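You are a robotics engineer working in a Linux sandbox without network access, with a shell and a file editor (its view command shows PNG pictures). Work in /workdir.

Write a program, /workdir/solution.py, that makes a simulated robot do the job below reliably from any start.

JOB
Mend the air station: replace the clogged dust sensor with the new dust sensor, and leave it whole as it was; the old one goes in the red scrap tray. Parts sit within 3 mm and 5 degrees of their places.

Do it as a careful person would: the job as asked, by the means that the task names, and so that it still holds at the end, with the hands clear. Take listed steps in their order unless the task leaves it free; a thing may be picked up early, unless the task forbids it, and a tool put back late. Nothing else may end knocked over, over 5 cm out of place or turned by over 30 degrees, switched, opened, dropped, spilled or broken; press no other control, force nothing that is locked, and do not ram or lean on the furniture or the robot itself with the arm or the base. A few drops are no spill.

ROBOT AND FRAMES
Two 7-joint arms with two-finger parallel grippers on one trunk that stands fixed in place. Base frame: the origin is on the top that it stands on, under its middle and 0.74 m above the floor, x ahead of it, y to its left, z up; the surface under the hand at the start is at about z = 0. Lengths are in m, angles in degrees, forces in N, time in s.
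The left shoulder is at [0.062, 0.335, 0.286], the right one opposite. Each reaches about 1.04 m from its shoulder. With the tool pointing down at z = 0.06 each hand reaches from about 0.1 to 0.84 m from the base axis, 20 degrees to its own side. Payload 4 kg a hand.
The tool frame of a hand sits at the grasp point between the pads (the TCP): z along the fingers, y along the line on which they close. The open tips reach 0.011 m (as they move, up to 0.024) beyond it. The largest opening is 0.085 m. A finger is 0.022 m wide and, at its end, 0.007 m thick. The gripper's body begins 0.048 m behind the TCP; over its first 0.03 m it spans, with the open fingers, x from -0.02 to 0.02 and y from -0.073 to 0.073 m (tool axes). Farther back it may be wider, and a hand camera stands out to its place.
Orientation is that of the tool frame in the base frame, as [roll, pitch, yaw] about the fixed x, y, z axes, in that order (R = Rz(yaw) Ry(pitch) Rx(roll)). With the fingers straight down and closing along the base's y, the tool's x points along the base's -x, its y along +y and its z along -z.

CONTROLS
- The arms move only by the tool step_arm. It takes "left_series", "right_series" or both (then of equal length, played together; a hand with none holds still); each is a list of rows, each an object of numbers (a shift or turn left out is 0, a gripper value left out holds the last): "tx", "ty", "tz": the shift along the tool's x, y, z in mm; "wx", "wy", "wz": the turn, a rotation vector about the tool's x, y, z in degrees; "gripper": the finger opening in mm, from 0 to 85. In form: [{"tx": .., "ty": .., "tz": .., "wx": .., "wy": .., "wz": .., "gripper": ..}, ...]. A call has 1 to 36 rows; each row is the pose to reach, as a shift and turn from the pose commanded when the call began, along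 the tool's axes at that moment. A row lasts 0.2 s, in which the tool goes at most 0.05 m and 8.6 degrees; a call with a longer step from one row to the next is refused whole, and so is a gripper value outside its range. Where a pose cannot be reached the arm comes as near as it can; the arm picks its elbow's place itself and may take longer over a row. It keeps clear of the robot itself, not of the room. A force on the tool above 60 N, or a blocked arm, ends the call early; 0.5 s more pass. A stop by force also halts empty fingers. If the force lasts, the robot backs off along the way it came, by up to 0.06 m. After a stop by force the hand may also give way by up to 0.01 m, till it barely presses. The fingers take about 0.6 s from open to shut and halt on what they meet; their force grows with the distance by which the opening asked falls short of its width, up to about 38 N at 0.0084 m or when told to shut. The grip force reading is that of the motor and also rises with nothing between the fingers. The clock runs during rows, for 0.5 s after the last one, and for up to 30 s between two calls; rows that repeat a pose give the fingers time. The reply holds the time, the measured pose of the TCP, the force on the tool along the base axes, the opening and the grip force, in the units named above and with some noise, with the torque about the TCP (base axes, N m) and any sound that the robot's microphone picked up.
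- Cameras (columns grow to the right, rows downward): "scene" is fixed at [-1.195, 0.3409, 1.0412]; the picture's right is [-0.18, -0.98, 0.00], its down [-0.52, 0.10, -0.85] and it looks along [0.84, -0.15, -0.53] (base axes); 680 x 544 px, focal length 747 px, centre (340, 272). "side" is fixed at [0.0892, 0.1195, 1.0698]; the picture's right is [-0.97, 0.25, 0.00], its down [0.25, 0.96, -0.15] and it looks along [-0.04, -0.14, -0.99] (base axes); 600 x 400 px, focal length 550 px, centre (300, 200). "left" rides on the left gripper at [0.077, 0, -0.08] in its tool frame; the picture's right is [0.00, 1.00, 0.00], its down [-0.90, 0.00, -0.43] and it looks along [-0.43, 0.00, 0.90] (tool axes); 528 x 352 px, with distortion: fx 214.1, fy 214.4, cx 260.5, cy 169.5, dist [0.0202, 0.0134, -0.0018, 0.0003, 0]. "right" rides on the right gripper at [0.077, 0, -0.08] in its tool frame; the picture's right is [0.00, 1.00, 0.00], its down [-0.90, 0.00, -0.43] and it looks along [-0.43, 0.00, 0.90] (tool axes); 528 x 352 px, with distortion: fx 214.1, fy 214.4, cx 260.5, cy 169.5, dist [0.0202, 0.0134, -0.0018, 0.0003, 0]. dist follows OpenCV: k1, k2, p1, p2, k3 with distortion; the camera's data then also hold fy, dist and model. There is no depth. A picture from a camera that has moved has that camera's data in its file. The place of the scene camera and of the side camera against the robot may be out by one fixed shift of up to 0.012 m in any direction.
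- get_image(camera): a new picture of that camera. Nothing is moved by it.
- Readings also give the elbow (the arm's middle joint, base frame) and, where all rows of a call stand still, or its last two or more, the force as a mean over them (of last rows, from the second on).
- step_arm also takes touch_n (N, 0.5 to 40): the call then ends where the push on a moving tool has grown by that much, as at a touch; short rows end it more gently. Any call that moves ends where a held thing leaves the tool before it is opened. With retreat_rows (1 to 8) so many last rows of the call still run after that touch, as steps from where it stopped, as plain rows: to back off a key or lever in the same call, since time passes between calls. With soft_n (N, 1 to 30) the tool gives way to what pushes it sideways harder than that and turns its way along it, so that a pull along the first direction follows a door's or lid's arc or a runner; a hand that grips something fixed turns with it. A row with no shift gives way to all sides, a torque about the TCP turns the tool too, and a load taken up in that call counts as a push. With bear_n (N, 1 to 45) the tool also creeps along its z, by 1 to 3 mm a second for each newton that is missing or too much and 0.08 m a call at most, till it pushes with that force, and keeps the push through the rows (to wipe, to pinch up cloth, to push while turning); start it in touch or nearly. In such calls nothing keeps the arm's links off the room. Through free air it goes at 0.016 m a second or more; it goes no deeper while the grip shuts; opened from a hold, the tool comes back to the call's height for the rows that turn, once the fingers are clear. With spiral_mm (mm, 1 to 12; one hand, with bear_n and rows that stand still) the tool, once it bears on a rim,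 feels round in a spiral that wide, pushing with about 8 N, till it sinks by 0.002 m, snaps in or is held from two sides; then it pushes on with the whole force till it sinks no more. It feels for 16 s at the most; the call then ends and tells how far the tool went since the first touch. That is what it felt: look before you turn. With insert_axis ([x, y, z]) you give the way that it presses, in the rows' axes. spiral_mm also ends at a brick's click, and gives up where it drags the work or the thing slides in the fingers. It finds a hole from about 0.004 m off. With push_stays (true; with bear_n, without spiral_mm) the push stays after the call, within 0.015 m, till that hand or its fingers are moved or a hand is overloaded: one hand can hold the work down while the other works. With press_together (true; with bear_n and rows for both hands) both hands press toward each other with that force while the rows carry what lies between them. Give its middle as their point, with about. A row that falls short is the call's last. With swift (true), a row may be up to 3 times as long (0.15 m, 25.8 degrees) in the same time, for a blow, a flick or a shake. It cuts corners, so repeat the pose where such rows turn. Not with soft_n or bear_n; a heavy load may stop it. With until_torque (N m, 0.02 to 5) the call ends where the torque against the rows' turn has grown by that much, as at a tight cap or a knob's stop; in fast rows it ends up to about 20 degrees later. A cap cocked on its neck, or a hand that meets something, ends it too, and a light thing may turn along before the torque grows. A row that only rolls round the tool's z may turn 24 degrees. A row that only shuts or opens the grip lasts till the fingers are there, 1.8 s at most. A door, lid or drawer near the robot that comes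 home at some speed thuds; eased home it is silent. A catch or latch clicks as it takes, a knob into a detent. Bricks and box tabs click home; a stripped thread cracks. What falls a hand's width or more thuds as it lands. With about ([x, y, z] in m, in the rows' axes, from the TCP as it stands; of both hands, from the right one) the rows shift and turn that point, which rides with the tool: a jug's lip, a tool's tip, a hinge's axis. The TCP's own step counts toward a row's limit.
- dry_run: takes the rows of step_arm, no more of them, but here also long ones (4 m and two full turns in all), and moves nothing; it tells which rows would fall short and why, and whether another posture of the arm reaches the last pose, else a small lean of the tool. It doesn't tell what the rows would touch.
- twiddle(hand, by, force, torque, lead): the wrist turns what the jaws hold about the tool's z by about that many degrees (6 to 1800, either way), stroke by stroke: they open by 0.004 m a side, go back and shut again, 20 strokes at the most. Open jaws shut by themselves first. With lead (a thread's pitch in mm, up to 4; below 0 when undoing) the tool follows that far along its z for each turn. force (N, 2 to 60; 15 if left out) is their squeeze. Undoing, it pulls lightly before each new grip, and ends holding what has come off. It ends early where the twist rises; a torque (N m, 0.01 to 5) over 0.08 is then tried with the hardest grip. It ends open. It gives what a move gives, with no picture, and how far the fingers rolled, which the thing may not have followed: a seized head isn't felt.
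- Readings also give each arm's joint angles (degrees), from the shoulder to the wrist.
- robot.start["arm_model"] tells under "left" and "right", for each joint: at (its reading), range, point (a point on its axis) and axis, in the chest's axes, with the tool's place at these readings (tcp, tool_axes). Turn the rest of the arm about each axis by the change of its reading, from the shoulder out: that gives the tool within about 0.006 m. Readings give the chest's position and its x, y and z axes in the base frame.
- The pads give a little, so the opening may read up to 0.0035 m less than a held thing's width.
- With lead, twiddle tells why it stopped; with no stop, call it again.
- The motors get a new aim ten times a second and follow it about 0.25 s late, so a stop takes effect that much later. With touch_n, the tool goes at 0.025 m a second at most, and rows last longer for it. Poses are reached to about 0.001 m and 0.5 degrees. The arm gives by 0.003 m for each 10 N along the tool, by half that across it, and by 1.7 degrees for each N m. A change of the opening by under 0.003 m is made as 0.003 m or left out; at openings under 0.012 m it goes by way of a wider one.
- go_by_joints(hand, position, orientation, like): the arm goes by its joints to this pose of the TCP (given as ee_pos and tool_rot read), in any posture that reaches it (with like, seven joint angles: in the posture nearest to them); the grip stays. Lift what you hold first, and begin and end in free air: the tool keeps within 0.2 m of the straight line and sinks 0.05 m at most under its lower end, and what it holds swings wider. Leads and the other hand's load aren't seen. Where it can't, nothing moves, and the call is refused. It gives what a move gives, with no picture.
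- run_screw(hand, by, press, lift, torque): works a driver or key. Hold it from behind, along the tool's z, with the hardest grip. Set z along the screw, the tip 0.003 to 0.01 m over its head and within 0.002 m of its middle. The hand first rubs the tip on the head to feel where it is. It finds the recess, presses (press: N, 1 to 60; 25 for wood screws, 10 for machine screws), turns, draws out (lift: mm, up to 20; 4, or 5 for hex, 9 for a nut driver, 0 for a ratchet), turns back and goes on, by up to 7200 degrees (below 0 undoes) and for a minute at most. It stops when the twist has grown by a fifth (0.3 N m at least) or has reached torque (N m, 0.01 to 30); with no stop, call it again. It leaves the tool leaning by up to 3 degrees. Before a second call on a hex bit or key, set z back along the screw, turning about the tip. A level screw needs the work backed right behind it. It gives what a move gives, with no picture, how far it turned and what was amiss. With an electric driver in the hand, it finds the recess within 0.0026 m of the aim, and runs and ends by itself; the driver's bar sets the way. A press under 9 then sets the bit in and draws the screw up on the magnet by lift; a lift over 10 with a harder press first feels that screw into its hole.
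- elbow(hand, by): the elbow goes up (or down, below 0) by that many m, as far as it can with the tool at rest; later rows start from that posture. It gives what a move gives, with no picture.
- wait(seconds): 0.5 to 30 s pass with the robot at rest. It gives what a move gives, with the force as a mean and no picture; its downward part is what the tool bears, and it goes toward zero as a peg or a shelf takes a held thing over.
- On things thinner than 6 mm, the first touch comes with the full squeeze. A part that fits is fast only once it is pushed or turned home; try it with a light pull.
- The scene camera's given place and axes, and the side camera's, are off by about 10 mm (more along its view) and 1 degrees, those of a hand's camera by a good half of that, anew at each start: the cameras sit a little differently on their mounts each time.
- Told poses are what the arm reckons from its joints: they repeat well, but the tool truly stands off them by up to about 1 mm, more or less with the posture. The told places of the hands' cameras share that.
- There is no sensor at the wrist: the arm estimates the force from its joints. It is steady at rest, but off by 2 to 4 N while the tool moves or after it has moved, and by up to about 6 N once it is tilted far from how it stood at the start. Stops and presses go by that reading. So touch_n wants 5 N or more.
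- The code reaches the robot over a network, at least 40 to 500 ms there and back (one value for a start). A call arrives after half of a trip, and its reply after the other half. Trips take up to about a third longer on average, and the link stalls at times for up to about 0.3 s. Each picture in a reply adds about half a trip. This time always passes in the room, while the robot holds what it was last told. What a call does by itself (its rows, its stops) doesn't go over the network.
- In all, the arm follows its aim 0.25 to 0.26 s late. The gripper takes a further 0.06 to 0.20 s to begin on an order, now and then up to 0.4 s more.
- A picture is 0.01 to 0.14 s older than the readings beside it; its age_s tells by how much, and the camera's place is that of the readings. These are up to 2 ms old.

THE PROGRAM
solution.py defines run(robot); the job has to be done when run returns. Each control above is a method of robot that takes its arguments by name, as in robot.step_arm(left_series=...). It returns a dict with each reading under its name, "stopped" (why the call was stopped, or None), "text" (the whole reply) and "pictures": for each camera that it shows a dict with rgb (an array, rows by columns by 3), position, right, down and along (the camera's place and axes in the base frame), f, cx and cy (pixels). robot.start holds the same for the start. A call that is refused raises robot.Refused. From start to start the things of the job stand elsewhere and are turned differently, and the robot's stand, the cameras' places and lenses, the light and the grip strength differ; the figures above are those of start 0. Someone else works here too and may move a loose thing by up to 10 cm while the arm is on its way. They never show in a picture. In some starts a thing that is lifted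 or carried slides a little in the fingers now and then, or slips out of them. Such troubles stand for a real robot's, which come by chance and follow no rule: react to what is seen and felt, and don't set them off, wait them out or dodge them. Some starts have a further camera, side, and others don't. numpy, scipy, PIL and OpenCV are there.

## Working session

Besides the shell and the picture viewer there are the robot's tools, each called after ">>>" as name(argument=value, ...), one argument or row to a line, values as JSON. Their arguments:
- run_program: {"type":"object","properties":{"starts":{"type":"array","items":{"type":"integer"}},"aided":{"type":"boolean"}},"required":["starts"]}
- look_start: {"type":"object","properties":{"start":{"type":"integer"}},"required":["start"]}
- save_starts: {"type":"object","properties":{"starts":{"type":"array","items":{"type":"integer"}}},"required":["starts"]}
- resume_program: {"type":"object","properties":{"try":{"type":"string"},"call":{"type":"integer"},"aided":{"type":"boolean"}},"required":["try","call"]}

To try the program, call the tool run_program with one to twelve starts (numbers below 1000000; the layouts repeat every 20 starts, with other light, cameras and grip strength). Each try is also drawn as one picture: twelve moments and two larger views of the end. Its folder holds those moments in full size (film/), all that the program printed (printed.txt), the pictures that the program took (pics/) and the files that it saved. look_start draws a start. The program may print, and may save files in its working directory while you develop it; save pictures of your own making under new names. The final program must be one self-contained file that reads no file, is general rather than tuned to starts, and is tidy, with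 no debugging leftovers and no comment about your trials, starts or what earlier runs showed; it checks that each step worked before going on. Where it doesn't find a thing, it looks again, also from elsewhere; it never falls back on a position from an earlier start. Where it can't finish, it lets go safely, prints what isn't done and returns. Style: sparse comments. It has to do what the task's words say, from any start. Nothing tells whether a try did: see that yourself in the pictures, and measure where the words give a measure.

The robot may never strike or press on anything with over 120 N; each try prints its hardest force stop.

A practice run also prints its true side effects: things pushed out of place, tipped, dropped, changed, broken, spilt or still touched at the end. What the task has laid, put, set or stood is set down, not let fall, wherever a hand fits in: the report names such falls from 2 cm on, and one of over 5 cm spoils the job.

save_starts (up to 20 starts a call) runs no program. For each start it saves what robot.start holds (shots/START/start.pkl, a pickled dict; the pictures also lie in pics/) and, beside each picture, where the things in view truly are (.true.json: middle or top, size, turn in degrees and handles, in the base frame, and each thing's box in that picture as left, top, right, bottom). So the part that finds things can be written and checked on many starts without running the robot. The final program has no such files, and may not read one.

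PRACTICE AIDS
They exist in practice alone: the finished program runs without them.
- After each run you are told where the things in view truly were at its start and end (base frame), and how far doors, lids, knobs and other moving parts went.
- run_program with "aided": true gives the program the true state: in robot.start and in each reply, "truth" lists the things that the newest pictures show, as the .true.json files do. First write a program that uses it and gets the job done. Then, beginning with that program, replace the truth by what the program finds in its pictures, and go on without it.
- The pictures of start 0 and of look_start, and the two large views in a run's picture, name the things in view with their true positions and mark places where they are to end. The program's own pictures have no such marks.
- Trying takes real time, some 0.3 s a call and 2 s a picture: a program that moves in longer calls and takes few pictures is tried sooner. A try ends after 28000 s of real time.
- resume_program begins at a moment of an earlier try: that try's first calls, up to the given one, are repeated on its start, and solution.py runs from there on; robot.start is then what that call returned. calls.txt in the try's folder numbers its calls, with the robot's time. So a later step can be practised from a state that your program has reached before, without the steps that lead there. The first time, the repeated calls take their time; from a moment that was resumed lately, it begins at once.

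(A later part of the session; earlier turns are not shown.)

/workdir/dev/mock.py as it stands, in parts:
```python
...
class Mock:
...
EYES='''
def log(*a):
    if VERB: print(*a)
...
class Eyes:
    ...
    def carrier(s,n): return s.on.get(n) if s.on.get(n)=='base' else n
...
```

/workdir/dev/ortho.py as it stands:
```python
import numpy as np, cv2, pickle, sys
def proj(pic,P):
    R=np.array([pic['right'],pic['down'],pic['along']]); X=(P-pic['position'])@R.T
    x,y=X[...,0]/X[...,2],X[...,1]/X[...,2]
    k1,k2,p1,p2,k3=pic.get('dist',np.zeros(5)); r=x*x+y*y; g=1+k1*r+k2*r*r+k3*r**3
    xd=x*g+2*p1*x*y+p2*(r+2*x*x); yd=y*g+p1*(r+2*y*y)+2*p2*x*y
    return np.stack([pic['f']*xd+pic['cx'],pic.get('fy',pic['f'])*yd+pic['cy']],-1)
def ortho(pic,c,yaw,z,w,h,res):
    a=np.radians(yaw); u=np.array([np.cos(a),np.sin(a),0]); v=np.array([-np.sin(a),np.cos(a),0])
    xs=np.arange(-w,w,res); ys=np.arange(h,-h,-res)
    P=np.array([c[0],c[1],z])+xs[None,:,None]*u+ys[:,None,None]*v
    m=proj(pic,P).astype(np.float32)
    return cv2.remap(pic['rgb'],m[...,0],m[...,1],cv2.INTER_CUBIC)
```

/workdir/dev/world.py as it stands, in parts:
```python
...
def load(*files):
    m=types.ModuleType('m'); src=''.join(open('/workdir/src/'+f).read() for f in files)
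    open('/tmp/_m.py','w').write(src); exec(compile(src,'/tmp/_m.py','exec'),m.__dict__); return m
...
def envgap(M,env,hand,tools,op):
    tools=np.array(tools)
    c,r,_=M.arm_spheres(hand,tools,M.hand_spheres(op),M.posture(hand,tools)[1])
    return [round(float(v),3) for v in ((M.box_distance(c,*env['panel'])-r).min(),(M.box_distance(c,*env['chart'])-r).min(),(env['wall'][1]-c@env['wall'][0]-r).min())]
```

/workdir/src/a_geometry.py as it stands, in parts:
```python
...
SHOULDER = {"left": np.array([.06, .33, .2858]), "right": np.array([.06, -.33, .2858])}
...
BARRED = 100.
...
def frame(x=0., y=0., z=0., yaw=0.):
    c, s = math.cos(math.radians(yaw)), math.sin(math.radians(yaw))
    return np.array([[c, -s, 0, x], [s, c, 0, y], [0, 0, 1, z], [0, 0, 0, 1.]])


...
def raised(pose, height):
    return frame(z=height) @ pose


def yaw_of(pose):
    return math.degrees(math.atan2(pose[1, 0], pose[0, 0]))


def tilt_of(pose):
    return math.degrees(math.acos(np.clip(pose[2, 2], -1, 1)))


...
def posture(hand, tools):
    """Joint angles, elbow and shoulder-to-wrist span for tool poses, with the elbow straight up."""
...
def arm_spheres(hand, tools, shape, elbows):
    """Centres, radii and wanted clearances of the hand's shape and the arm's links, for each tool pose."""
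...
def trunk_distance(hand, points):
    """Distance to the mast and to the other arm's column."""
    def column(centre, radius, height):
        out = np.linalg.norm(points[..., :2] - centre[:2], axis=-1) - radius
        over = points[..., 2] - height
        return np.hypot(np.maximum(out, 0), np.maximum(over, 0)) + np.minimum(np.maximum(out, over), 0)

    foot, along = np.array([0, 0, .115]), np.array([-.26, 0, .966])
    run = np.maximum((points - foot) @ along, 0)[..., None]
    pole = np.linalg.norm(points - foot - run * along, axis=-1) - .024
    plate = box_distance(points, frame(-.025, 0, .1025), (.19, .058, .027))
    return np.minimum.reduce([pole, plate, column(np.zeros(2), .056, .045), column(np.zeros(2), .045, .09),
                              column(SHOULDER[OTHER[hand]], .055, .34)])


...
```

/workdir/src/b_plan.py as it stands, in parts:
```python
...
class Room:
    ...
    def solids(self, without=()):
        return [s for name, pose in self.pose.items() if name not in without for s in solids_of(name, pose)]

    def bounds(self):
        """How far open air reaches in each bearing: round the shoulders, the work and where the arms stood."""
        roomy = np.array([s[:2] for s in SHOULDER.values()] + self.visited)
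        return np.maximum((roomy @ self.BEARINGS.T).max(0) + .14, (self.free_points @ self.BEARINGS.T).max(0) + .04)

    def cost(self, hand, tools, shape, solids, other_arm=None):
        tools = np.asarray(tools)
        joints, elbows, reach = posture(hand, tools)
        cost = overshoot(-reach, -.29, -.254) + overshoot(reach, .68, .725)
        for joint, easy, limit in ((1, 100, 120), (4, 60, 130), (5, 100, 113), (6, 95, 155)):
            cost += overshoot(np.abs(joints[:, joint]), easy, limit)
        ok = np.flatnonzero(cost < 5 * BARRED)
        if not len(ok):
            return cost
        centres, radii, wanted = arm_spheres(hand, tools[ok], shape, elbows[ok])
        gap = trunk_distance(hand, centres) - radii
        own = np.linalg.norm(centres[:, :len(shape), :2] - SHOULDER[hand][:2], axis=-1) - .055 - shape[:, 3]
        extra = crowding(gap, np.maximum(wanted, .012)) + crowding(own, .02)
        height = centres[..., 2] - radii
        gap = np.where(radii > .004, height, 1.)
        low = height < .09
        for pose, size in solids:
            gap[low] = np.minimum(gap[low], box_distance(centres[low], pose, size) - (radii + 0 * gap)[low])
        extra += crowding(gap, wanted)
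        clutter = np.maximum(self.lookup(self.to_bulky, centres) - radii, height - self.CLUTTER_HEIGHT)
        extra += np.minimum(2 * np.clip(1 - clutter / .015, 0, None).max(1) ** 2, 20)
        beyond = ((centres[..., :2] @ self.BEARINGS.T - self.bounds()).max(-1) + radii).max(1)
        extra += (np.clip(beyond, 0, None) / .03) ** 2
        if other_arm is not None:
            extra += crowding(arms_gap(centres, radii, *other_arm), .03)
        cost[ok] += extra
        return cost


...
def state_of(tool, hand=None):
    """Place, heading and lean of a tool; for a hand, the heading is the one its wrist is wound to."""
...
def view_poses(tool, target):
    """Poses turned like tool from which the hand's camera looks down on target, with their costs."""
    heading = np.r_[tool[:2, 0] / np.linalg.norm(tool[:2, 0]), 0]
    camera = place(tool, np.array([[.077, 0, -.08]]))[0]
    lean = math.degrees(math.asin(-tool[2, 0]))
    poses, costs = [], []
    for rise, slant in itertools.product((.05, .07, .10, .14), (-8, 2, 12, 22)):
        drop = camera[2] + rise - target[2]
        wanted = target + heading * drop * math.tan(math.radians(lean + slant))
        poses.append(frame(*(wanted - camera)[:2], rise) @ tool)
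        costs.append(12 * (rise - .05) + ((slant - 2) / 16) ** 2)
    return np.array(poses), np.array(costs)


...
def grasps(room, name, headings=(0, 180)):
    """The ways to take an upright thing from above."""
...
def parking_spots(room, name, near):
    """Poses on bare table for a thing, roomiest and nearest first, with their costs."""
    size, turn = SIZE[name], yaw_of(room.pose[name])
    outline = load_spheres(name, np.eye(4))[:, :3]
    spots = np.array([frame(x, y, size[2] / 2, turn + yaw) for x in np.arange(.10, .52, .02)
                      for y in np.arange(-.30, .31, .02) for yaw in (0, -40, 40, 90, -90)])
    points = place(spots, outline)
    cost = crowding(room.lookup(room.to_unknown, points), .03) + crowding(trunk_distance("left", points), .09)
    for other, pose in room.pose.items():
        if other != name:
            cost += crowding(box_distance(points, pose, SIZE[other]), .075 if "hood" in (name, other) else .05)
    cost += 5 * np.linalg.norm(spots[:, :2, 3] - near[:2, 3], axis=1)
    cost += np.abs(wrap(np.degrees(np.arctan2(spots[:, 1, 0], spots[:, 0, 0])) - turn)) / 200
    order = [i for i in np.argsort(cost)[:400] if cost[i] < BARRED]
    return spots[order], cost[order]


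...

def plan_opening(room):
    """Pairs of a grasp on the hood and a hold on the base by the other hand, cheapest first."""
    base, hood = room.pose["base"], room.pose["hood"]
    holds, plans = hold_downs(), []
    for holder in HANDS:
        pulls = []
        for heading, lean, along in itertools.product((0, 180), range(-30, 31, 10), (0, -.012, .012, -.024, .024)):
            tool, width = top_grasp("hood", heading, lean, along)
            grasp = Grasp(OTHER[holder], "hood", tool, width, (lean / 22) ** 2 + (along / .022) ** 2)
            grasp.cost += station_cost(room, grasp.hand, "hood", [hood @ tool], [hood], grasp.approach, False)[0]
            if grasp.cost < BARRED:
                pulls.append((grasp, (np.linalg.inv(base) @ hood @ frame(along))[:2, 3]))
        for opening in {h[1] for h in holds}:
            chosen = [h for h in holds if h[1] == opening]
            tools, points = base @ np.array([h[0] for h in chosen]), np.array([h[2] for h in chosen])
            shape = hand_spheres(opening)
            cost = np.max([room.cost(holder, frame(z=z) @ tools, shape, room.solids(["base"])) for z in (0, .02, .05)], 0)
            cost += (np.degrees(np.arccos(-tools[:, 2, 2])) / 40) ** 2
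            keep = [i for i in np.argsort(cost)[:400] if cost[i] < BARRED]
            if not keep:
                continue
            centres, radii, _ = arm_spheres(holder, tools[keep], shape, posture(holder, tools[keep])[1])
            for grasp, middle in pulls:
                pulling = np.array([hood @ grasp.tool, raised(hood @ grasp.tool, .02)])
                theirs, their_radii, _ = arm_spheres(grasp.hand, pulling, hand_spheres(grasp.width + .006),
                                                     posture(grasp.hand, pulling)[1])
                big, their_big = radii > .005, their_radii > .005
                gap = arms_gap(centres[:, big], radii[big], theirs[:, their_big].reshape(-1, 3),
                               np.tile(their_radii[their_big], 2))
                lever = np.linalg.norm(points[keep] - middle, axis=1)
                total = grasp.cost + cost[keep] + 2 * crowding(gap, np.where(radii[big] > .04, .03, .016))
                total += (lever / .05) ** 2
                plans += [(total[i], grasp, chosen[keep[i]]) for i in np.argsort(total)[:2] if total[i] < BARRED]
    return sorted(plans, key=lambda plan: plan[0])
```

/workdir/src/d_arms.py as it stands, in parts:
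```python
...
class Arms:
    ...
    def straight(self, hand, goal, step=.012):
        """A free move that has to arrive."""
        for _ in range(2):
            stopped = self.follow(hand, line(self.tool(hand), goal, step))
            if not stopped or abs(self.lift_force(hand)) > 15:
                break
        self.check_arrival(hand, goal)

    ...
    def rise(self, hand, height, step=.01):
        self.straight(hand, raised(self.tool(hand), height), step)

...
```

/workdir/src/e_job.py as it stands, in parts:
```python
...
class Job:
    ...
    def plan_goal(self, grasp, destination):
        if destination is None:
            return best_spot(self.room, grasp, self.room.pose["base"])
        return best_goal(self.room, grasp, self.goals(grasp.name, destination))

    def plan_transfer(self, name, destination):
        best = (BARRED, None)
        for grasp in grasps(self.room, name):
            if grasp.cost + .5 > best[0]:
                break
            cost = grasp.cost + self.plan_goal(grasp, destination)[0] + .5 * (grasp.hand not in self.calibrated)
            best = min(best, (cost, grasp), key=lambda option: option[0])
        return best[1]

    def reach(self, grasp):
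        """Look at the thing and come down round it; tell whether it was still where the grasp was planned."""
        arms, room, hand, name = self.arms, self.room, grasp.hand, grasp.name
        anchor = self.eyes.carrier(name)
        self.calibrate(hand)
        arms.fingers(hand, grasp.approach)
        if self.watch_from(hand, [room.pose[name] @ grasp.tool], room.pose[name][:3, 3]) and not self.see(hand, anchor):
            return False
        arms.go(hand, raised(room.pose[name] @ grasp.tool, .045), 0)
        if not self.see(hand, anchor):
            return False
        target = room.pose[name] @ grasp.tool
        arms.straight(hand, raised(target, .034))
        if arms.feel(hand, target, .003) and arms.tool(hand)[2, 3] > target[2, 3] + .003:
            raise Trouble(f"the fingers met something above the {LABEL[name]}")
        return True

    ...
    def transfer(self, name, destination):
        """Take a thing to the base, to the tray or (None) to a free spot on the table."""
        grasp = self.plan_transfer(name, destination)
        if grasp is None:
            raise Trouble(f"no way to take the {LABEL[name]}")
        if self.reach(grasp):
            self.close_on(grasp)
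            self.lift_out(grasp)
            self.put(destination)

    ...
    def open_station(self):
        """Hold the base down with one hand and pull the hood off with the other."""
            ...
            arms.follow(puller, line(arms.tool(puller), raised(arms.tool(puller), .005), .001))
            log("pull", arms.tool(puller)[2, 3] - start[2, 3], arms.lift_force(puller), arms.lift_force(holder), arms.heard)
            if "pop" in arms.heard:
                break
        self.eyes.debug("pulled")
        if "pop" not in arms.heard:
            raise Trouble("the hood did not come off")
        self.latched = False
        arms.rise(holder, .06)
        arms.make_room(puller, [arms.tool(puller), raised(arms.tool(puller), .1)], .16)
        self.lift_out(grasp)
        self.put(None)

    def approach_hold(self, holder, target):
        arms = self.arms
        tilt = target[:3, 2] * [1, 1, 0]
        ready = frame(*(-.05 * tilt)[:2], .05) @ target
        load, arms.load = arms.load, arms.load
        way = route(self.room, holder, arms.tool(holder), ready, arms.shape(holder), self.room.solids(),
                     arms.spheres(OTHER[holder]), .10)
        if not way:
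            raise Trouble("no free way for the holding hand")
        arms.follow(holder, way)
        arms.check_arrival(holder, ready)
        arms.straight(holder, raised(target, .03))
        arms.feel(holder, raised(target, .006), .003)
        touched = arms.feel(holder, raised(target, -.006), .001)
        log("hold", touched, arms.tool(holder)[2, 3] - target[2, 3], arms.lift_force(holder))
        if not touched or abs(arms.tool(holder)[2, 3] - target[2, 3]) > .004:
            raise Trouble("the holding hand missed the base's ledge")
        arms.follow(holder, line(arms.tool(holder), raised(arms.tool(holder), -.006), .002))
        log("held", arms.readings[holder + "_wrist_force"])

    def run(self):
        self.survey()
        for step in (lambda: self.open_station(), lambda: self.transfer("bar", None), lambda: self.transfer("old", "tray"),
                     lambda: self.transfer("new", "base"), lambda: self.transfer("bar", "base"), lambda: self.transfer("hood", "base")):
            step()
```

```bash
cd /workdir && cat > dev/mast.py <<'E'
import sys; sys.path.insert(0,'dev')
from world import *
from ortho import proj
import cv2
M=load('a_geometry.py')
def draw(pic,sc=2):
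    im=cv2.resize(np.ascontiguousarray(pic['rgb'][:,:,::-1]),None,fx=sc,fy=sc,interpolation=cv2.INTER_CUBIC)
    im=(255*(im/255.)**.6).astype(np.uint8)
    def poly(P,col=(0,255,255)):
        X=(P-pic['position'])@np.array(pic['along'])
        if X.min()<.03: return
        u=(proj(pic,P)+.5)*sc-.5
        cv2.polylines(im,[np.rint(u).astype(np.int32)],False,col,1)
    a=np.linspace(0,2*np.pi,40)
    for r,z in ((.056,0),(.056,.045),(.045,.09)): poly(np.c_[r*np.cos(a),r*np.sin(a),0*a+z])
    for z in (.089,.116): poly(np.array([[-.12,-.029,z],[.07,-.029,z],[.07,.029,z],[-.12,.029,z],[-.12,-.029,z]]),(0,0,255))
    poly(np.array([0,0,.115])+np.linspace(0,.2,5)[:,None]*[-.26,0,.966],(0,255,0))
    return im
if __name__=='__main__':
    ims=[]
    for f in sys.argv[1:]:
        d=pickle.load(open(f,'rb')); pic=d['pic'] if isinstance(d,dict) else d[0]
        ims.append(draw(pic,1.5))
    while len(ims)%2: ims.append(ims[0]*0)
    cv2.imwrite('pics/m.png',np.vstack([np.hstack(ims[i:i+2]) for i in range(0,len(ims),2)]))
E
python dev/mast.py runs/014_start2/p0{1,2,3,5}.pkl runs/002_start4/a{1,5}.pkl
```

```text
(no output)
```

View /workdir/pics/m.png

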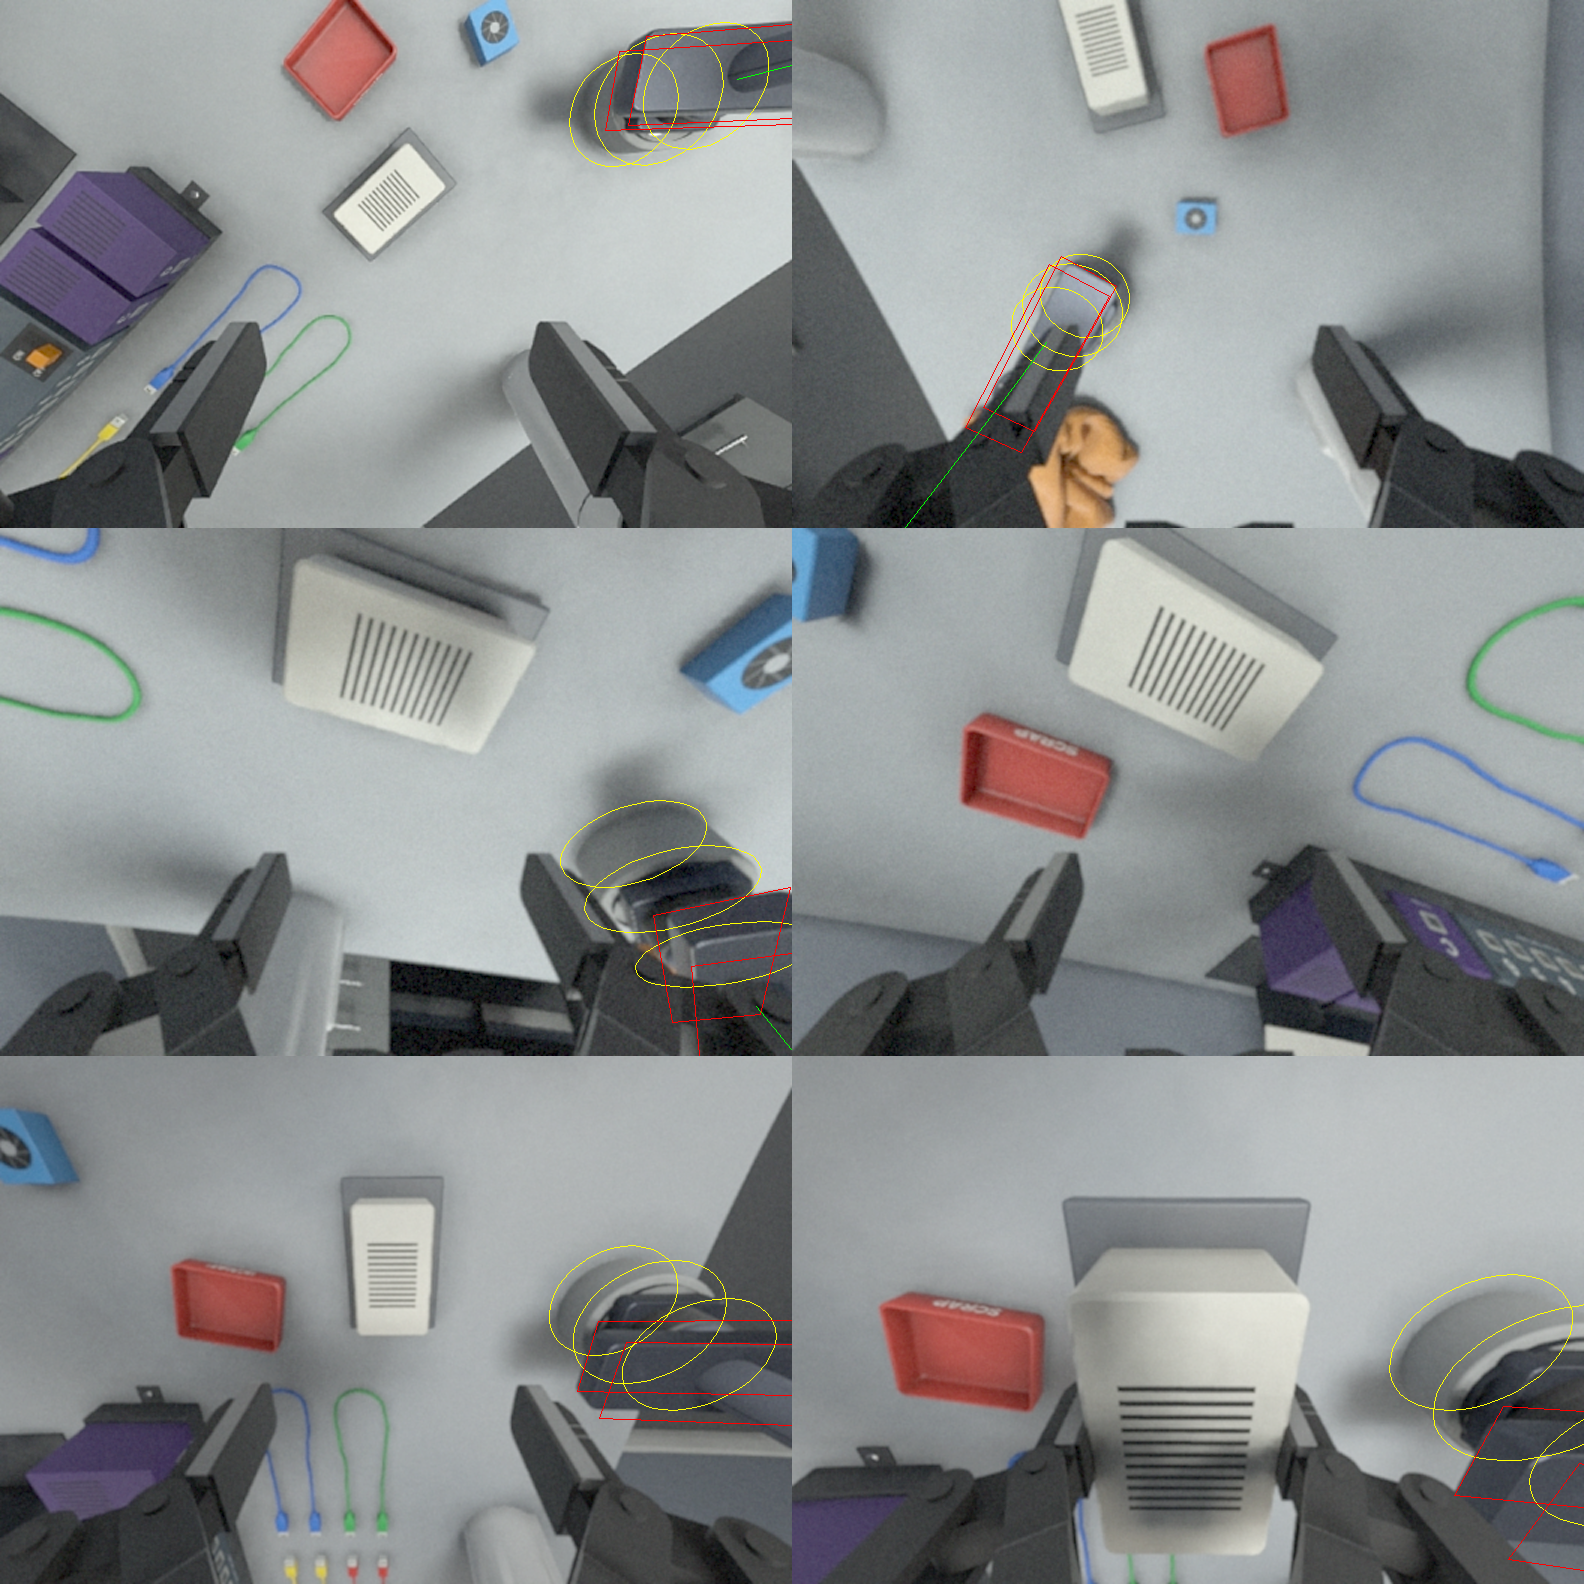

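```bash
cd /workdir && cat > /tmp/dbg.py <<'E'
import sys; sys.path.insert(0,'dev')
from mock import *
import traceback
M=load('a_geometry.py','b_plan.py','d_arms.py','e_job.py'); exec(EYES,M.__dict__)
ro=M.route
def route(room,hand,start,goal,shape,solids,other,lowest):
    w=ro(room,hand,start,goal,shape,solids,other,lowest)
    c=room.cost(hand,[start,goal],shape,solids,other)
    st=lambda T:np.r_[np.round(T[:3,3]*1000),np.round(np.degrees(M.state_of(T,hand)[3:]))].astype(int)
    print(sys._getframe(1).f_code.co_name,sys._getframe(2).f_code.co_name,hand,st(start),st(goal),c.round(1),w and (len(w),room.cost(hand,w,shape,solids,other).max().round(1),max(p[2,3] for p in w).round(3),envgap(M,R.env,hand,w,.05)))
    return w
M.route=route
for a in sys.argv[1:]:
    L,*seed=a.split(':'); R=Mock(M,int(L),int(seed[0]) if seed else None)
    print('==',a,{k:(v[:2,3].round(3),round(M.yaw_of(v))) for k,v in R.P.items() if k in('base','new','tray')})
    try: M.Job(R).run()
    except M.Trouble as e: print(e)
E
python /tmp/dbg.py 3 9 12
```

```text
== 3 {'base': (array([ 0.254, -0.02 ]), -83), 'new': (array([ 0.16 , -0.143]), -76), 'tray': (array([ 0.417, -0.066]), -9)}
go watch_from left [ 369   77  337 -180    0    0] [250 126 290 -90 -12   0] [1.7 0. ] (16, np.float64(1.2), np.float64(0.334), [0.202, 0.175, 0.276])
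go watch_from right [ 464 -283  252  180    0    0] [141 -63 290  30   6 -10] [310.   0.] (25, np.float64(182.8), np.float64(0.29), [0.293, 0.362, 0.186])
make_room go right [141 -63 290  30   6 -10] [   8 -137  340  155    0    0] [0.  0.1] (21, np.float64(0.1), np.float64(0.34), [0.332, 0.413, 0.496])
go watch_from left [250 126 290 -90 -12   0] [ 296   -1  130 -156    5  -11] [0. 0.] (14, np.float64(0.0), np.float64(0.278), [0.103, 0.255, 0.364])
go watch_from left [ 296   -1  130 -156    5  -11] [232  43 220 -71   0   0] [0. 0.] (15, np.float64(0.0), np.float64(0.22), [0.11, 0.28, 0.369])
go watch_from left [232  43 220 -71   0   0] [216 -45 130  34  -7  10] [0. 0.] (18, np.float64(0.0), np.float64(0.215), [0.142, 0.282, 0.363])
go watch_from left [216 -45 130  34  -7  10] [245  51  98 -83   0   0] [0. 0.] (22, np.float64(0.0), np.float64(0.128), [0.095, 0.277, 0.358])
go reach left [245  51  98 -83   0   0] [254 -20  93 -83   0   0] [0. 0.] (5, np.float64(0.0), np.float64(0.097), [0.099, 0.282, 0.377])
approach_hold open_station right [   8 -137  340  155    0    0] [242  72  87 142 -30 -38] [1.000e-01 3.719e+02] None
no free way for the holding hand
== 9 {'base': (array([0.237, 0.192]), -161), 'new': (array([0.053, 0.126]), 100), 'tray': (array([0.2  , 0.016]), 157)}
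make_room go right [369  74 338 180   0   0] [ 112 -137  240  125    0    0] [1. 0.] (19, np.float64(0.5), np.float64(0.333), [0.23, 0.128, 0.032])
go watch_from left [434 452 344 180   0   0] [250 126 290 -90 -12   0] [118.9   0. ] (42, np.float64(18.9), np.float64(0.343), [0.187, 0.14, 0.236])
go watch_from right [ 112 -137  240  125    0    0] [141 -63 290  30   6 -10] [0. 0.] (17, np.float64(0.0), np.float64(0.29), [0.361, 0.341, 0.03])
go watch_from left [250 126 290 -90 -12   0] [ 285  243  130 -133    0    0] [0.  0.2] (12, np.float64(0.2), np.float64(0.275), [0.028, 0.188, 0.256])
go watch_from left [ 285  243  130 -133    0    0] [222 209 220 -48   9   8] [0.2 0. ] (15, np.float64(0.0), np.float64(0.22), [0.035, 0.193, 0.268])
go watch_from left [222 209 220 -48   9   8] [199 133 130  57   0   0] [0.  0.2] (18, np.float64(0.2), np.float64(0.215), [0.13, 0.193, 0.266])
go watch_from left [199 133 130  57   0   0] [189 175 150  19  -3   9] [0.2 0.1] (8, np.float64(0.1), np.float64(0.15), [0.13, 0.219, 0.289])
go reach left [189 175 150  19  -3   9] [250 197  95  19  -3   9] [0.1 0. ] (6, np.float64(0.1), np.float64(0.139), [0.067, 0.167, 0.277])
approach_hold open_station right [141 -63 290  30   6 -10] [166 168  82 199  12 -36] [0.  1.2] (31, np.float64(1.2), np.float64(0.283), [0.153, 0.32, 0.038])
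make_room open_station right [196 178  92 199  12 -36] [138 -40 240 125   0   0] [0.5 0. ] (23, np.float64(0.8), np.float64(0.24), [0.123, 0.292, 0.072])
make_room go right [138 -40 240 125   0   0] [ -40 -157  240   70    0    0] [0.  0.6] (12, np.float64(0.6), np.float64(0.24), [0.331, 0.364, -0.004])
go watch_from left [250 197 100  19  -3   9] [  99 -161   75   19   -3    9] [0. 0.] (21, np.float64(0.0), np.float64(0.098), [0.07, 0.168, 0.131])
go hover left [  99 -161   75   19   -3    9] [ 173 -135   75   19   -3    9] [0. 0.] (5, np.float64(0.0), np.float64(0.075), [0.268, 0.317, 0.097])
make_room go left [ 173 -135   83   19   -3    9] [233 430 340 -20   0   0] [0.  0.1] (37, np.float64(0.5), np.float64(0.34), [0.168, 0.168, 0.097])
go watch_from right [ -40 -157  240   70    0    0] [195 210 130 -24   5  11] [0.6 0. ] (25, np.float64(0.2), np.float64(0.235), [0.115, 0.21, 0.006])
go watch_from right [195 210 130 -24   5  11] [205 133 220  61   0   0] [0. 0.] (15, np.float64(0.0), np.float64(0.22), [0.12, 0.207, 0.088])
go watch_from right [205 133 220  61   0   0] [281 181 130 166  -3 -12] [0. 0.] (18, np.float64(0.0), np.float64(0.215), [0.037, 0.2, 0.089])
go watch_from right [281 181 130 166  -3 -12] [169 169 113  19   0   0] [0. 0.] (24, np.float64(0.0), np.float64(0.129), [0.039, 0.204, 0.096])
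go reach right [169 169 113  19   0   0] [237 192 108  19   0   0] [0. 0.] (5, np.float64(0.0), np.float64(0.112), [0.09, 0.199, 0.095])
go watch_from right [237 192  88  19   0   0] [232  77  63  19   0   0] [0. 0.] (7, np.float64(0.0), np.float64(0.084), [0.076, 0.184, 0.089])
go hover right [232  77  63  19   0   0] [300 100  63  19   0   0] [0. 0.] (5, np.float64(0.0), np.float64(0.063), [0.058, 0.116, 0.085])
go watch_from right [300 100  71  19   0   0] [169 169  98  19   0   0] [0. 0.] (14, np.float64(0.0), np.float64(0.1), [0.078, 0.116, 0.084])
go reach right [169 169  98  19   0   0] [237 192  93  19   0   0] [0. 0.] (5, np.float64(0.0), np.float64(0.096), [0.082, 0.199, 0.096])
go watch_from right [237 192  95  19   0   0] [142 -28  70  37   0   0] [0. 0.] (14, np.float64(0.0), np.float64(0.093), [0.085, 0.201, 0.088])
go hover right [142 -28  70  37   0   0] [200  16  70  37   0   0] [0. 0.] (5, np.float64(0.0), np.float64(0.07), [0.152, 0.236, 0.086])
go watch_from right [200  16  82  37   0   0] [ 61  82  83 100   0   0] [0. 0.] (14, np.float64(0.0), np.float64(0.1), [0.167, 0.236, 0.084])
go reach right [ 61  82  83 100   0   0] [ 53 126  78 100   0   0] [0. 0.] (4, np.float64(0.0), np.float64(0.081), [0.23, 0.39, 0.103])
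go watch_from right [ 53 126  70 100   0   0] [169 169  95  19   0   0] [0. 0.] (13, np.float64(0.0), np.float64(0.095), [0.115, 0.256, 0.099])
go hover right [169 169  95  19   0   0] [237 192  95  19   0   0] [0. 0.] (5, np.float64(0.0), np.float64(0.095), [0.084, 0.199, 0.096])
go watch_from right [237 192  93  19   0   0] [232  77  76  19   0   0] [0. 0.] (12, np.float64(0.0), np.float64(0.1), [0.089, 0.183, 0.087])
go reach right [232  77  76  19   0   0] [300 100  71  19   0   0] [0. 0.] (5, np.float64(0.0), np.float64(0.075), [0.065, 0.116, 0.085])
go watch_from right [300 100  63  19   0   0] [168 168  88  19   0   0] [0. 0.] (9, np.float64(0.0), np.float64(0.088), [0.063, 0.133, 0.087])
go hover right [168 168  88  19   0   0] [237 192  88  19   0   0] [0. 0.] (5, np.float64(0.0), np.float64(0.088), [0.078, 0.199, 0.096])
make_room go right [237 192 108  19   0   0] [ -40 -157  240   70    0    0] [0.  0.3] (27, np.float64(0.3), np.float64(0.24), [0.091, 0.199, -0.004])
go watch_from left [233 430 340 -20   0   0] [ 100 -161   87   19   -3    8] [0.1 0. ] (37, np.float64(0.2), np.float64(0.333), [0.185, 0.194, 0.133])
go reach left [ 100 -161   87   19   -3    8] [ 162 -139   82   19   -3    8] [0. 0.] (5, np.float64(0.0), np.float64(0.086), [0.283, 0.332, 0.104])
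go watch_from left [ 162 -139   74   19   -3    8] [185 174 149  19  -3   8] [0.  0.3] (18, np.float64(0.3), np.float64(0.149), [0.135, 0.224, 0.116])
go hover left [185 174 149  19  -3   8] [239 193  99  19  -3   8] [0.3 0.2] (7, np.float64(0.3), np.float64(0.138), [0.075, 0.18, 0.285])
== 12 {'base': (array([0.193, 0.137]), -180), 'new': (array([0.319, 0.032]), -124), 'tray': (array([ 0.257, -0.055]), 28)}
go watch_from left [442 456 261 180   0   0] [250 126 290 -90 -12   0] [115.   0.] (42, np.float64(13.6), np.float64(0.29), [0.196, 0.231, 0.335])
make_room go left [250 126 290 -90 -12   0] [253 278 240  35   0   0] [0. 0.] (21, np.float64(0.0), np.float64(0.287), [0.204, 0.264, 0.345])
go watch_from right [376  -9 267 180   0   0] [141 -63 290  30   6 -10] [1.4 0. ] (25, np.float64(0.8), np.float64(0.29), [0.189, 0.171, 0.132])
go watch_from right [141 -63 290  30   6 -10] [150 153 130 -21   4  11] [0. 0.] (15, np.float64(0.0), np.float64(0.279), [0.178, 0.324, 0.147])
go watch_from right [150 153 130 -21   4  11] [164  77 220  64   0   0] [0. 0.] (15, np.float64(0.0), np.float64(0.22), [0.181, 0.322, 0.184])
go watch_from right [164  77 220  64   0   0] [238 128 130 169  -2 -12] [0. 0.] (18, np.float64(0.0), np.float64(0.215), [0.146, 0.315, 0.185])
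go watch_from right [238 128 130 169  -2 -12] [245 137 100 180   0 -20] [0. 0.] (4, np.float64(0.0), np.float64(0.12), [0.141, 0.318, 0.196])
go reach right [245 137 100 180   0 -20] [189 137  95 180   0 -20] [0. 0.] (4, np.float64(0.0), np.float64(0.099), [0.159, 0.343, 0.201])
approach_hold open_station left [253 278 240  35   0   0] [267 137  82   0   0  28] [0.  0.2] (13, np.float64(0.2), np.float64(0.226), [0.023, 0.145, 0.257])
make_room open_station left [243 137  92   0   0  28] [301 265 340 -65   0   0] [0.6 0. ] (19, np.float64(0.5), np.float64(0.34), [0.057, 0.166, 0.274])
go watch_from right [189 137 100 180   0 -20] [ 120 -175   75   90  -20    0] [0.  0.2] (18, np.float64(0.2), np.float64(0.099), [0.198, 0.378, 0.188])
go hover right [ 120 -175   75   90  -20    0] [ 120 -136   75   90  -20    0] [0.2 0. ] (3, np.float64(0.0), np.float64(0.075), [0.304, 0.423, 0.19])
go watch_from right [ 120 -136   83   90  -20    0] [121 137 113   0   0   0] [0. 0.] (19, np.float64(0.0), np.float64(0.113), [0.212, 0.368, 0.188])
go reach right [121 137 113   0   0   0] [193 137 108   0   0   0] [0. 0.] (5, np.float64(0.0), np.float64(0.112), [0.152, 0.299, 0.194])
go watch_from right [193 137  88   0   0   0] [128  40  63   0   0   0] [0. 0.] (7, np.float64(0.0), np.float64(0.084), [0.147, 0.306, 0.194])
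go hover right [128  40  63   0   0   0] [200  40  63   0   0   0] [0. 0.] (5, np.float64(0.0), np.float64(0.063), [0.154, 0.282, 0.188])
go watch_from right [200  40  71   0   0   0] [121 137  98   0   0   0] [0. 0.] (13, np.float64(0.0), np.float64(0.1), [0.165, 0.282, 0.186])
go reach right [121 137  98   0   0   0] [193 137  93   0   0   0] [0. 0.] (5, np.float64(0.0), np.float64(0.096), [0.141, 0.299, 0.194])
go watch_from right [193 137  95   0   0   0] [196 -17  70 -32   0   0] [0. 0.] (9, np.float64(0.0), np.float64(0.092), [0.144, 0.29, 0.184])
go hover right [196 -17  70 -32   0   0] [257 -55  70 -32   0   0] [0. 0.] (5, np.float64(0.0), np.float64(0.07), [0.182, 0.267, 0.176])
go watch_from right [257 -55  82 -32   0   0] [279 -27  83  56   0   0] [0. 0.] (18, np.float64(0.0), np.float64(0.1), [0.137, 0.226, 0.175])
go reach right [279 -27  83  56   0   0] [319  32  78  56   0   0] [0. 0.] (5, np.float64(0.0), np.float64(0.081), [0.084, 0.189, 0.176])
go watch_from right [319  32  70  56   0   0] [121 137  95   0   0   0] [0. 0.] (13, np.float64(0.0), np.float64(0.095), [0.081, 0.203, 0.18])
go hover right [121 137  95   0   0   0] [193 137  95   0   0   0] [0. 0.] (5, np.float64(0.0), np.float64(0.095), [0.143, 0.299, 0.194])
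go watch_from right [193 137  93   0   0   0] [128  40  76   0   0   0] [0. 0.] (12, np.float64(0.0), np.float64(0.1), [0.146, 0.299, 0.191])
go reach right [128  40  76   0   0   0] [200  40  71   0   0   0] [0. 0.] (5, np.float64(0.0), np.float64(0.075), [0.158, 0.282, 0.188])
go watch_from right [200  40  63   0   0   0] [120 137  88   0   0   0] [0. 0.] (8, np.float64(0.0), np.float64(0.088), [0.156, 0.293, 0.19])
go hover right [120 137  88   0   0   0] [193 137  88   0   0   0] [0. 0.] (5, np.float64(0.0), np.float64(0.088), [0.139, 0.299, 0.195])
make_room go right [193 137 108   0   0   0] [ 160 -157  240   10    0    0] [0. 0.] (20, np.float64(0.0), np.float64(0.24), [0.163, 0.297, 0.15])
go watch_from left [301 265 340 -65   0   0] [ 209  180  130 -110   11   -4] [0. 0.] (14, np.float64(0.0), np.float64(0.324), [0.16, 0.273, 0.376])
go watch_from left [ 209  180  130 -110   11   -4] [183 158 220 -65  11   5] [0. 0.] (9, np.float64(0.0), np.float64(0.22), [0.166, 0.319, 0.363])
go watch_from left [183 158 220 -65  11   5] [147 137 130   0   0  12] [0. 0.] (13, np.float64(0.0), np.float64(0.212), [0.173, 0.315, 0.363])
make_room go right [ 160 -157  240   10    0    0] [ 253 -278  340   65    0    0] [0.  0.8] (11, np.float64(1.3), np.float64(0.34), [0.387, 0.364, 0.058])
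go watch_from left [147 137 130   0   0  12] [120 -77  87 -90   8   0] [0. 0.] (18, np.float64(0.0), np.float64(0.128), [0.178, 0.324, 0.261])
go reach left [120 -77  87 -90   8   0] [ 120 -142   82  -90    8    0] [0. 0.] (5, np.float64(0.0), np.float64(0.086), [0.325, 0.426, 0.215])
go watch_from left [ 120 -142   74  -90    8    0] [138 137 149   0   0   8] [0. 0.] (27, np.float64(0.0), np.float64(0.192), [0.201, 0.337, 0.215])
go hover left [138 137 149   0   0   8] [195 137  99   0   0   8] [0. 0.] (7, np.float64(0.1), np.float64(0.138), [0.126, 0.285, 0.359])
```

```bash
cd /workdir && python - <<'E'
s=open('src/b_plan.py').read()
s=s.replace("""        roomy = np.array([s[:2] for s in SHOULDER.values()] + self.visited)
        return np.maximum((roomy @ self.BEARINGS.T).max(0) + .14, (self.free_points @ self.BEARINGS.T).max(0) + .04)
""","""        groups = ((np.array(list(SHOULDER.values())), .125), (np.array(self.visited), .17), (self.free_points, .04))
        return np.max([(points[:, :2] @ self.BEARINGS.T).max(0) + margin for points, margin in groups], 0)
""")
s=s.replace("extra += (np.clip(beyond, 0, None) / .03) ** 2","extra += np.minimum((np.clip(beyond, 0, None) / .018) ** 2, 30 + 100 * beyond.clip(0))")
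s=s.replace("""            cost = np.max([room.cost(holder, frame(z=z) @ tools, shape, room.solids(["base"])) for z in (0, .02, .05)], 0)
""","""            stages = hold_approach(tools)
            cost = np.max([room.cost(holder, stage, shape, room.solids(["base"])) for stage in stages], 0)
""")
s=s.replace("""            centres, radii, _ = arm_spheres(holder, tools[keep], shape, posture(holder, tools[keep])[1])
""","""            tools = np.concatenate([stage[keep] for stage in stages])
            centres, radii, _ = arm_spheres(holder, tools, shape, posture(holder, tools)[1])
""")
s=s.replace("""                lever = np.linalg.norm(points[keep] - middle, axis=1)
""","""                gap = gap.reshape(len(stages), len(keep), -1).min(0)
                lever = np.linalg.norm(points[keep] - middle, axis=1)
""")
s=s.replace("np.argsort(cost)[:400] if cost[i] < BARRED]\n            if not keep","np.argsort(cost)[:250] if cost[i] < BARRED]\n            if not keep")
s=s.replace("""def plan_opening(room):""","""def hold_approach(tools):
    \"\"\"Where the holding hand is before it comes in along its fingers, just over the ledge, and on it.\"\"\"
    return [raised(tools, .02) @ frame(z=-.06), raised(tools, .02), tools]


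def plan_opening(room):""")
s=s.replace("for rise, slant in itertools.product((.05, .07, .10, .14), (-8, 2, 12, 22)):","for rise, slant in itertools.product((.05, .07, .10, .14), (4, 11, 18, 25)):")
s=s.replace("((slant - 2) / 16) ** 2","((slant - 9) / 14) ** 2")
open('src/b_plan.py','w').write(s)
s=open('src/a_geometry.py').read()
s=s.replace("column(np.zeros(2), .056, .045)","column(np.zeros(2), .053, .045)")
open('src/a_geometry.py','w').write(s)
s=open('src/e_job.py').read()
a=s.index('    def plan_transfer'); b=s.index('    def reach(')
s=s[:a]+'''    def plan_transfer(self, name, destination, headings=(0, 180)):
        best = (BARRED, None)
        for grasp in grasps(self.room, name, headings):
            cost = grasp.cost + 1.5 * (grasp.hand not in self.calibrated)
            if cost + .3 < best[0]:
                best = min(best, (cost + self.plan_goal(grasp, destination)[0], grasp), key=lambda option: option[0])
        return best

'''+s[b:]
s=s.replace("""        grasp = self.plan_transfer(name, destination)
        if grasp is None:""","""        cost, grasp = self.plan_transfer(name, destination)
        if cost > 8 and destination and self.eyes.carrier(name) == name:
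            relay_cost, relay = self.plan_transfer(name, None, (0, 90, 180, 270) if name in ("old", "new") else (0, 180))
            if relay_cost + 3 < cost:
                grasp, destination = relay, None
        log("transfer", name, destination, round(cost, 1), grasp and (grasp.hand, grasp.width, round(180 - tilt_of(grasp.tool))))
        if grasp is None:""")
s=s.replace("""        tilt = target[:3, 2] * [1, 1, 0]
        ready = frame(*(-.05 * tilt)[:2], .05) @ target
        load, arms.load = arms.load, arms.load
""","""        ready, over, _ = hold_approach(target)
""")
s=s.replace("arms.straight(holder, raised(target, .03))","arms.straight(holder, over)")
s=s.replace("""        arms.rise(holder, .06)
""","""        for pose in hold_approach(target)[1::-1]:
            arms.straight(holder, pose)
""")
a=s.index('        for step in (lambda')
s=s[:a]+'''        self.open_station()
        for name, destination in (("bar", None), ("old", "tray"), ("new", "base"), ("bar", "base"), ("hood", "base")):
            for _ in range(3):
                self.transfer(name, destination)
                if self.eyes.on.get(name) == destination:
                    break
'''
open('src/e_job.py','w').write(s)
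E
(python dev/mock.py 0 1 2 3 4 5 6 7 8 9 > /tmp/o1 2>&1 &  python dev/mock.py 10 11 12 13 14 15 16 17 18 19 > /tmp/o2 2>&1; wait; cat /tmp/o1 /tmp/o2); cat src/a_geometry.py src/b_plan.py src/d_arms.py src/e_job.py src/x_truth.py > solution.py
```

```text
0 cpu 8 t 251 calls 127 pics 33 env [0.033 0.092 0.065] top 0.127 
1 cpu 7 t 213 calls 110 pics 27 env [0.034 0.126 0.066] top 0.087 
2 cpu 10 t 211 calls 108 pics 27 env [0.052 0.1   0.063] top 0.062 
3 cpu 6 t 197 calls 106 pics 27 env [0.081 0.186 0.184] top 0.065 
4 cpu 6 t 198 calls 106 pics 27 env [0.036 0.187 0.16 ] top 0.065 
5 cpu 6 t 199 calls 108 pics 27 env [0.016 0.086 0.013] top 0.062 
6 cpu 9 t 202 calls 106 pics 27 env [0.054 0.153 0.154] top 0.062 
7 cpu 10 t 214 calls 110 pics 27 env [0.048 0.119 0.1  ] top 0.062 
8 cpu 6 t 198 calls 106 pics 27 env [0.041 0.195 0.219] top 0.062 
9 cpu 6 t 237 calls 112 pics 30 env [ 0.022  0.116 -0.004] top 0.112 
10 cpu 7 t 206 calls 108 pics 27 env [0.006 0.102 0.103] top 0.062 
11 cpu 6 t 199 calls 106 pics 27 env [0.026 0.184 0.205] top 0.062 
12 cpu 6 t 203 calls 108 pics 27 env [0.018 0.122 0.116] top 0.087 
13 cpu 7 t 208 calls 108 pics 27 env [0.011 0.096 0.151] top 0.065 
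14 cpu 8 t 213 calls 109 pics 27 env [0.057 0.215 0.138] top 0.065 
15 cpu 6 t 200 calls 107 pics 27 env [0.032 0.194 0.116] top 0.062 
16 cpu 8 t 203 calls 107 pics 27 env [0.004 0.121 0.141] top 0.065 
17 cpu 6 t 203 calls 108 pics 27 env [0.03  0.175 0.116] top 0.065 
18 cpu 10 t 224 calls 121 pics 30 env [0.024 0.116 0.141] top 0.062 
19 cpu 6 t 197 calls 106 pics 27 env [0.018 0.147 0.116] top 0.062 
```

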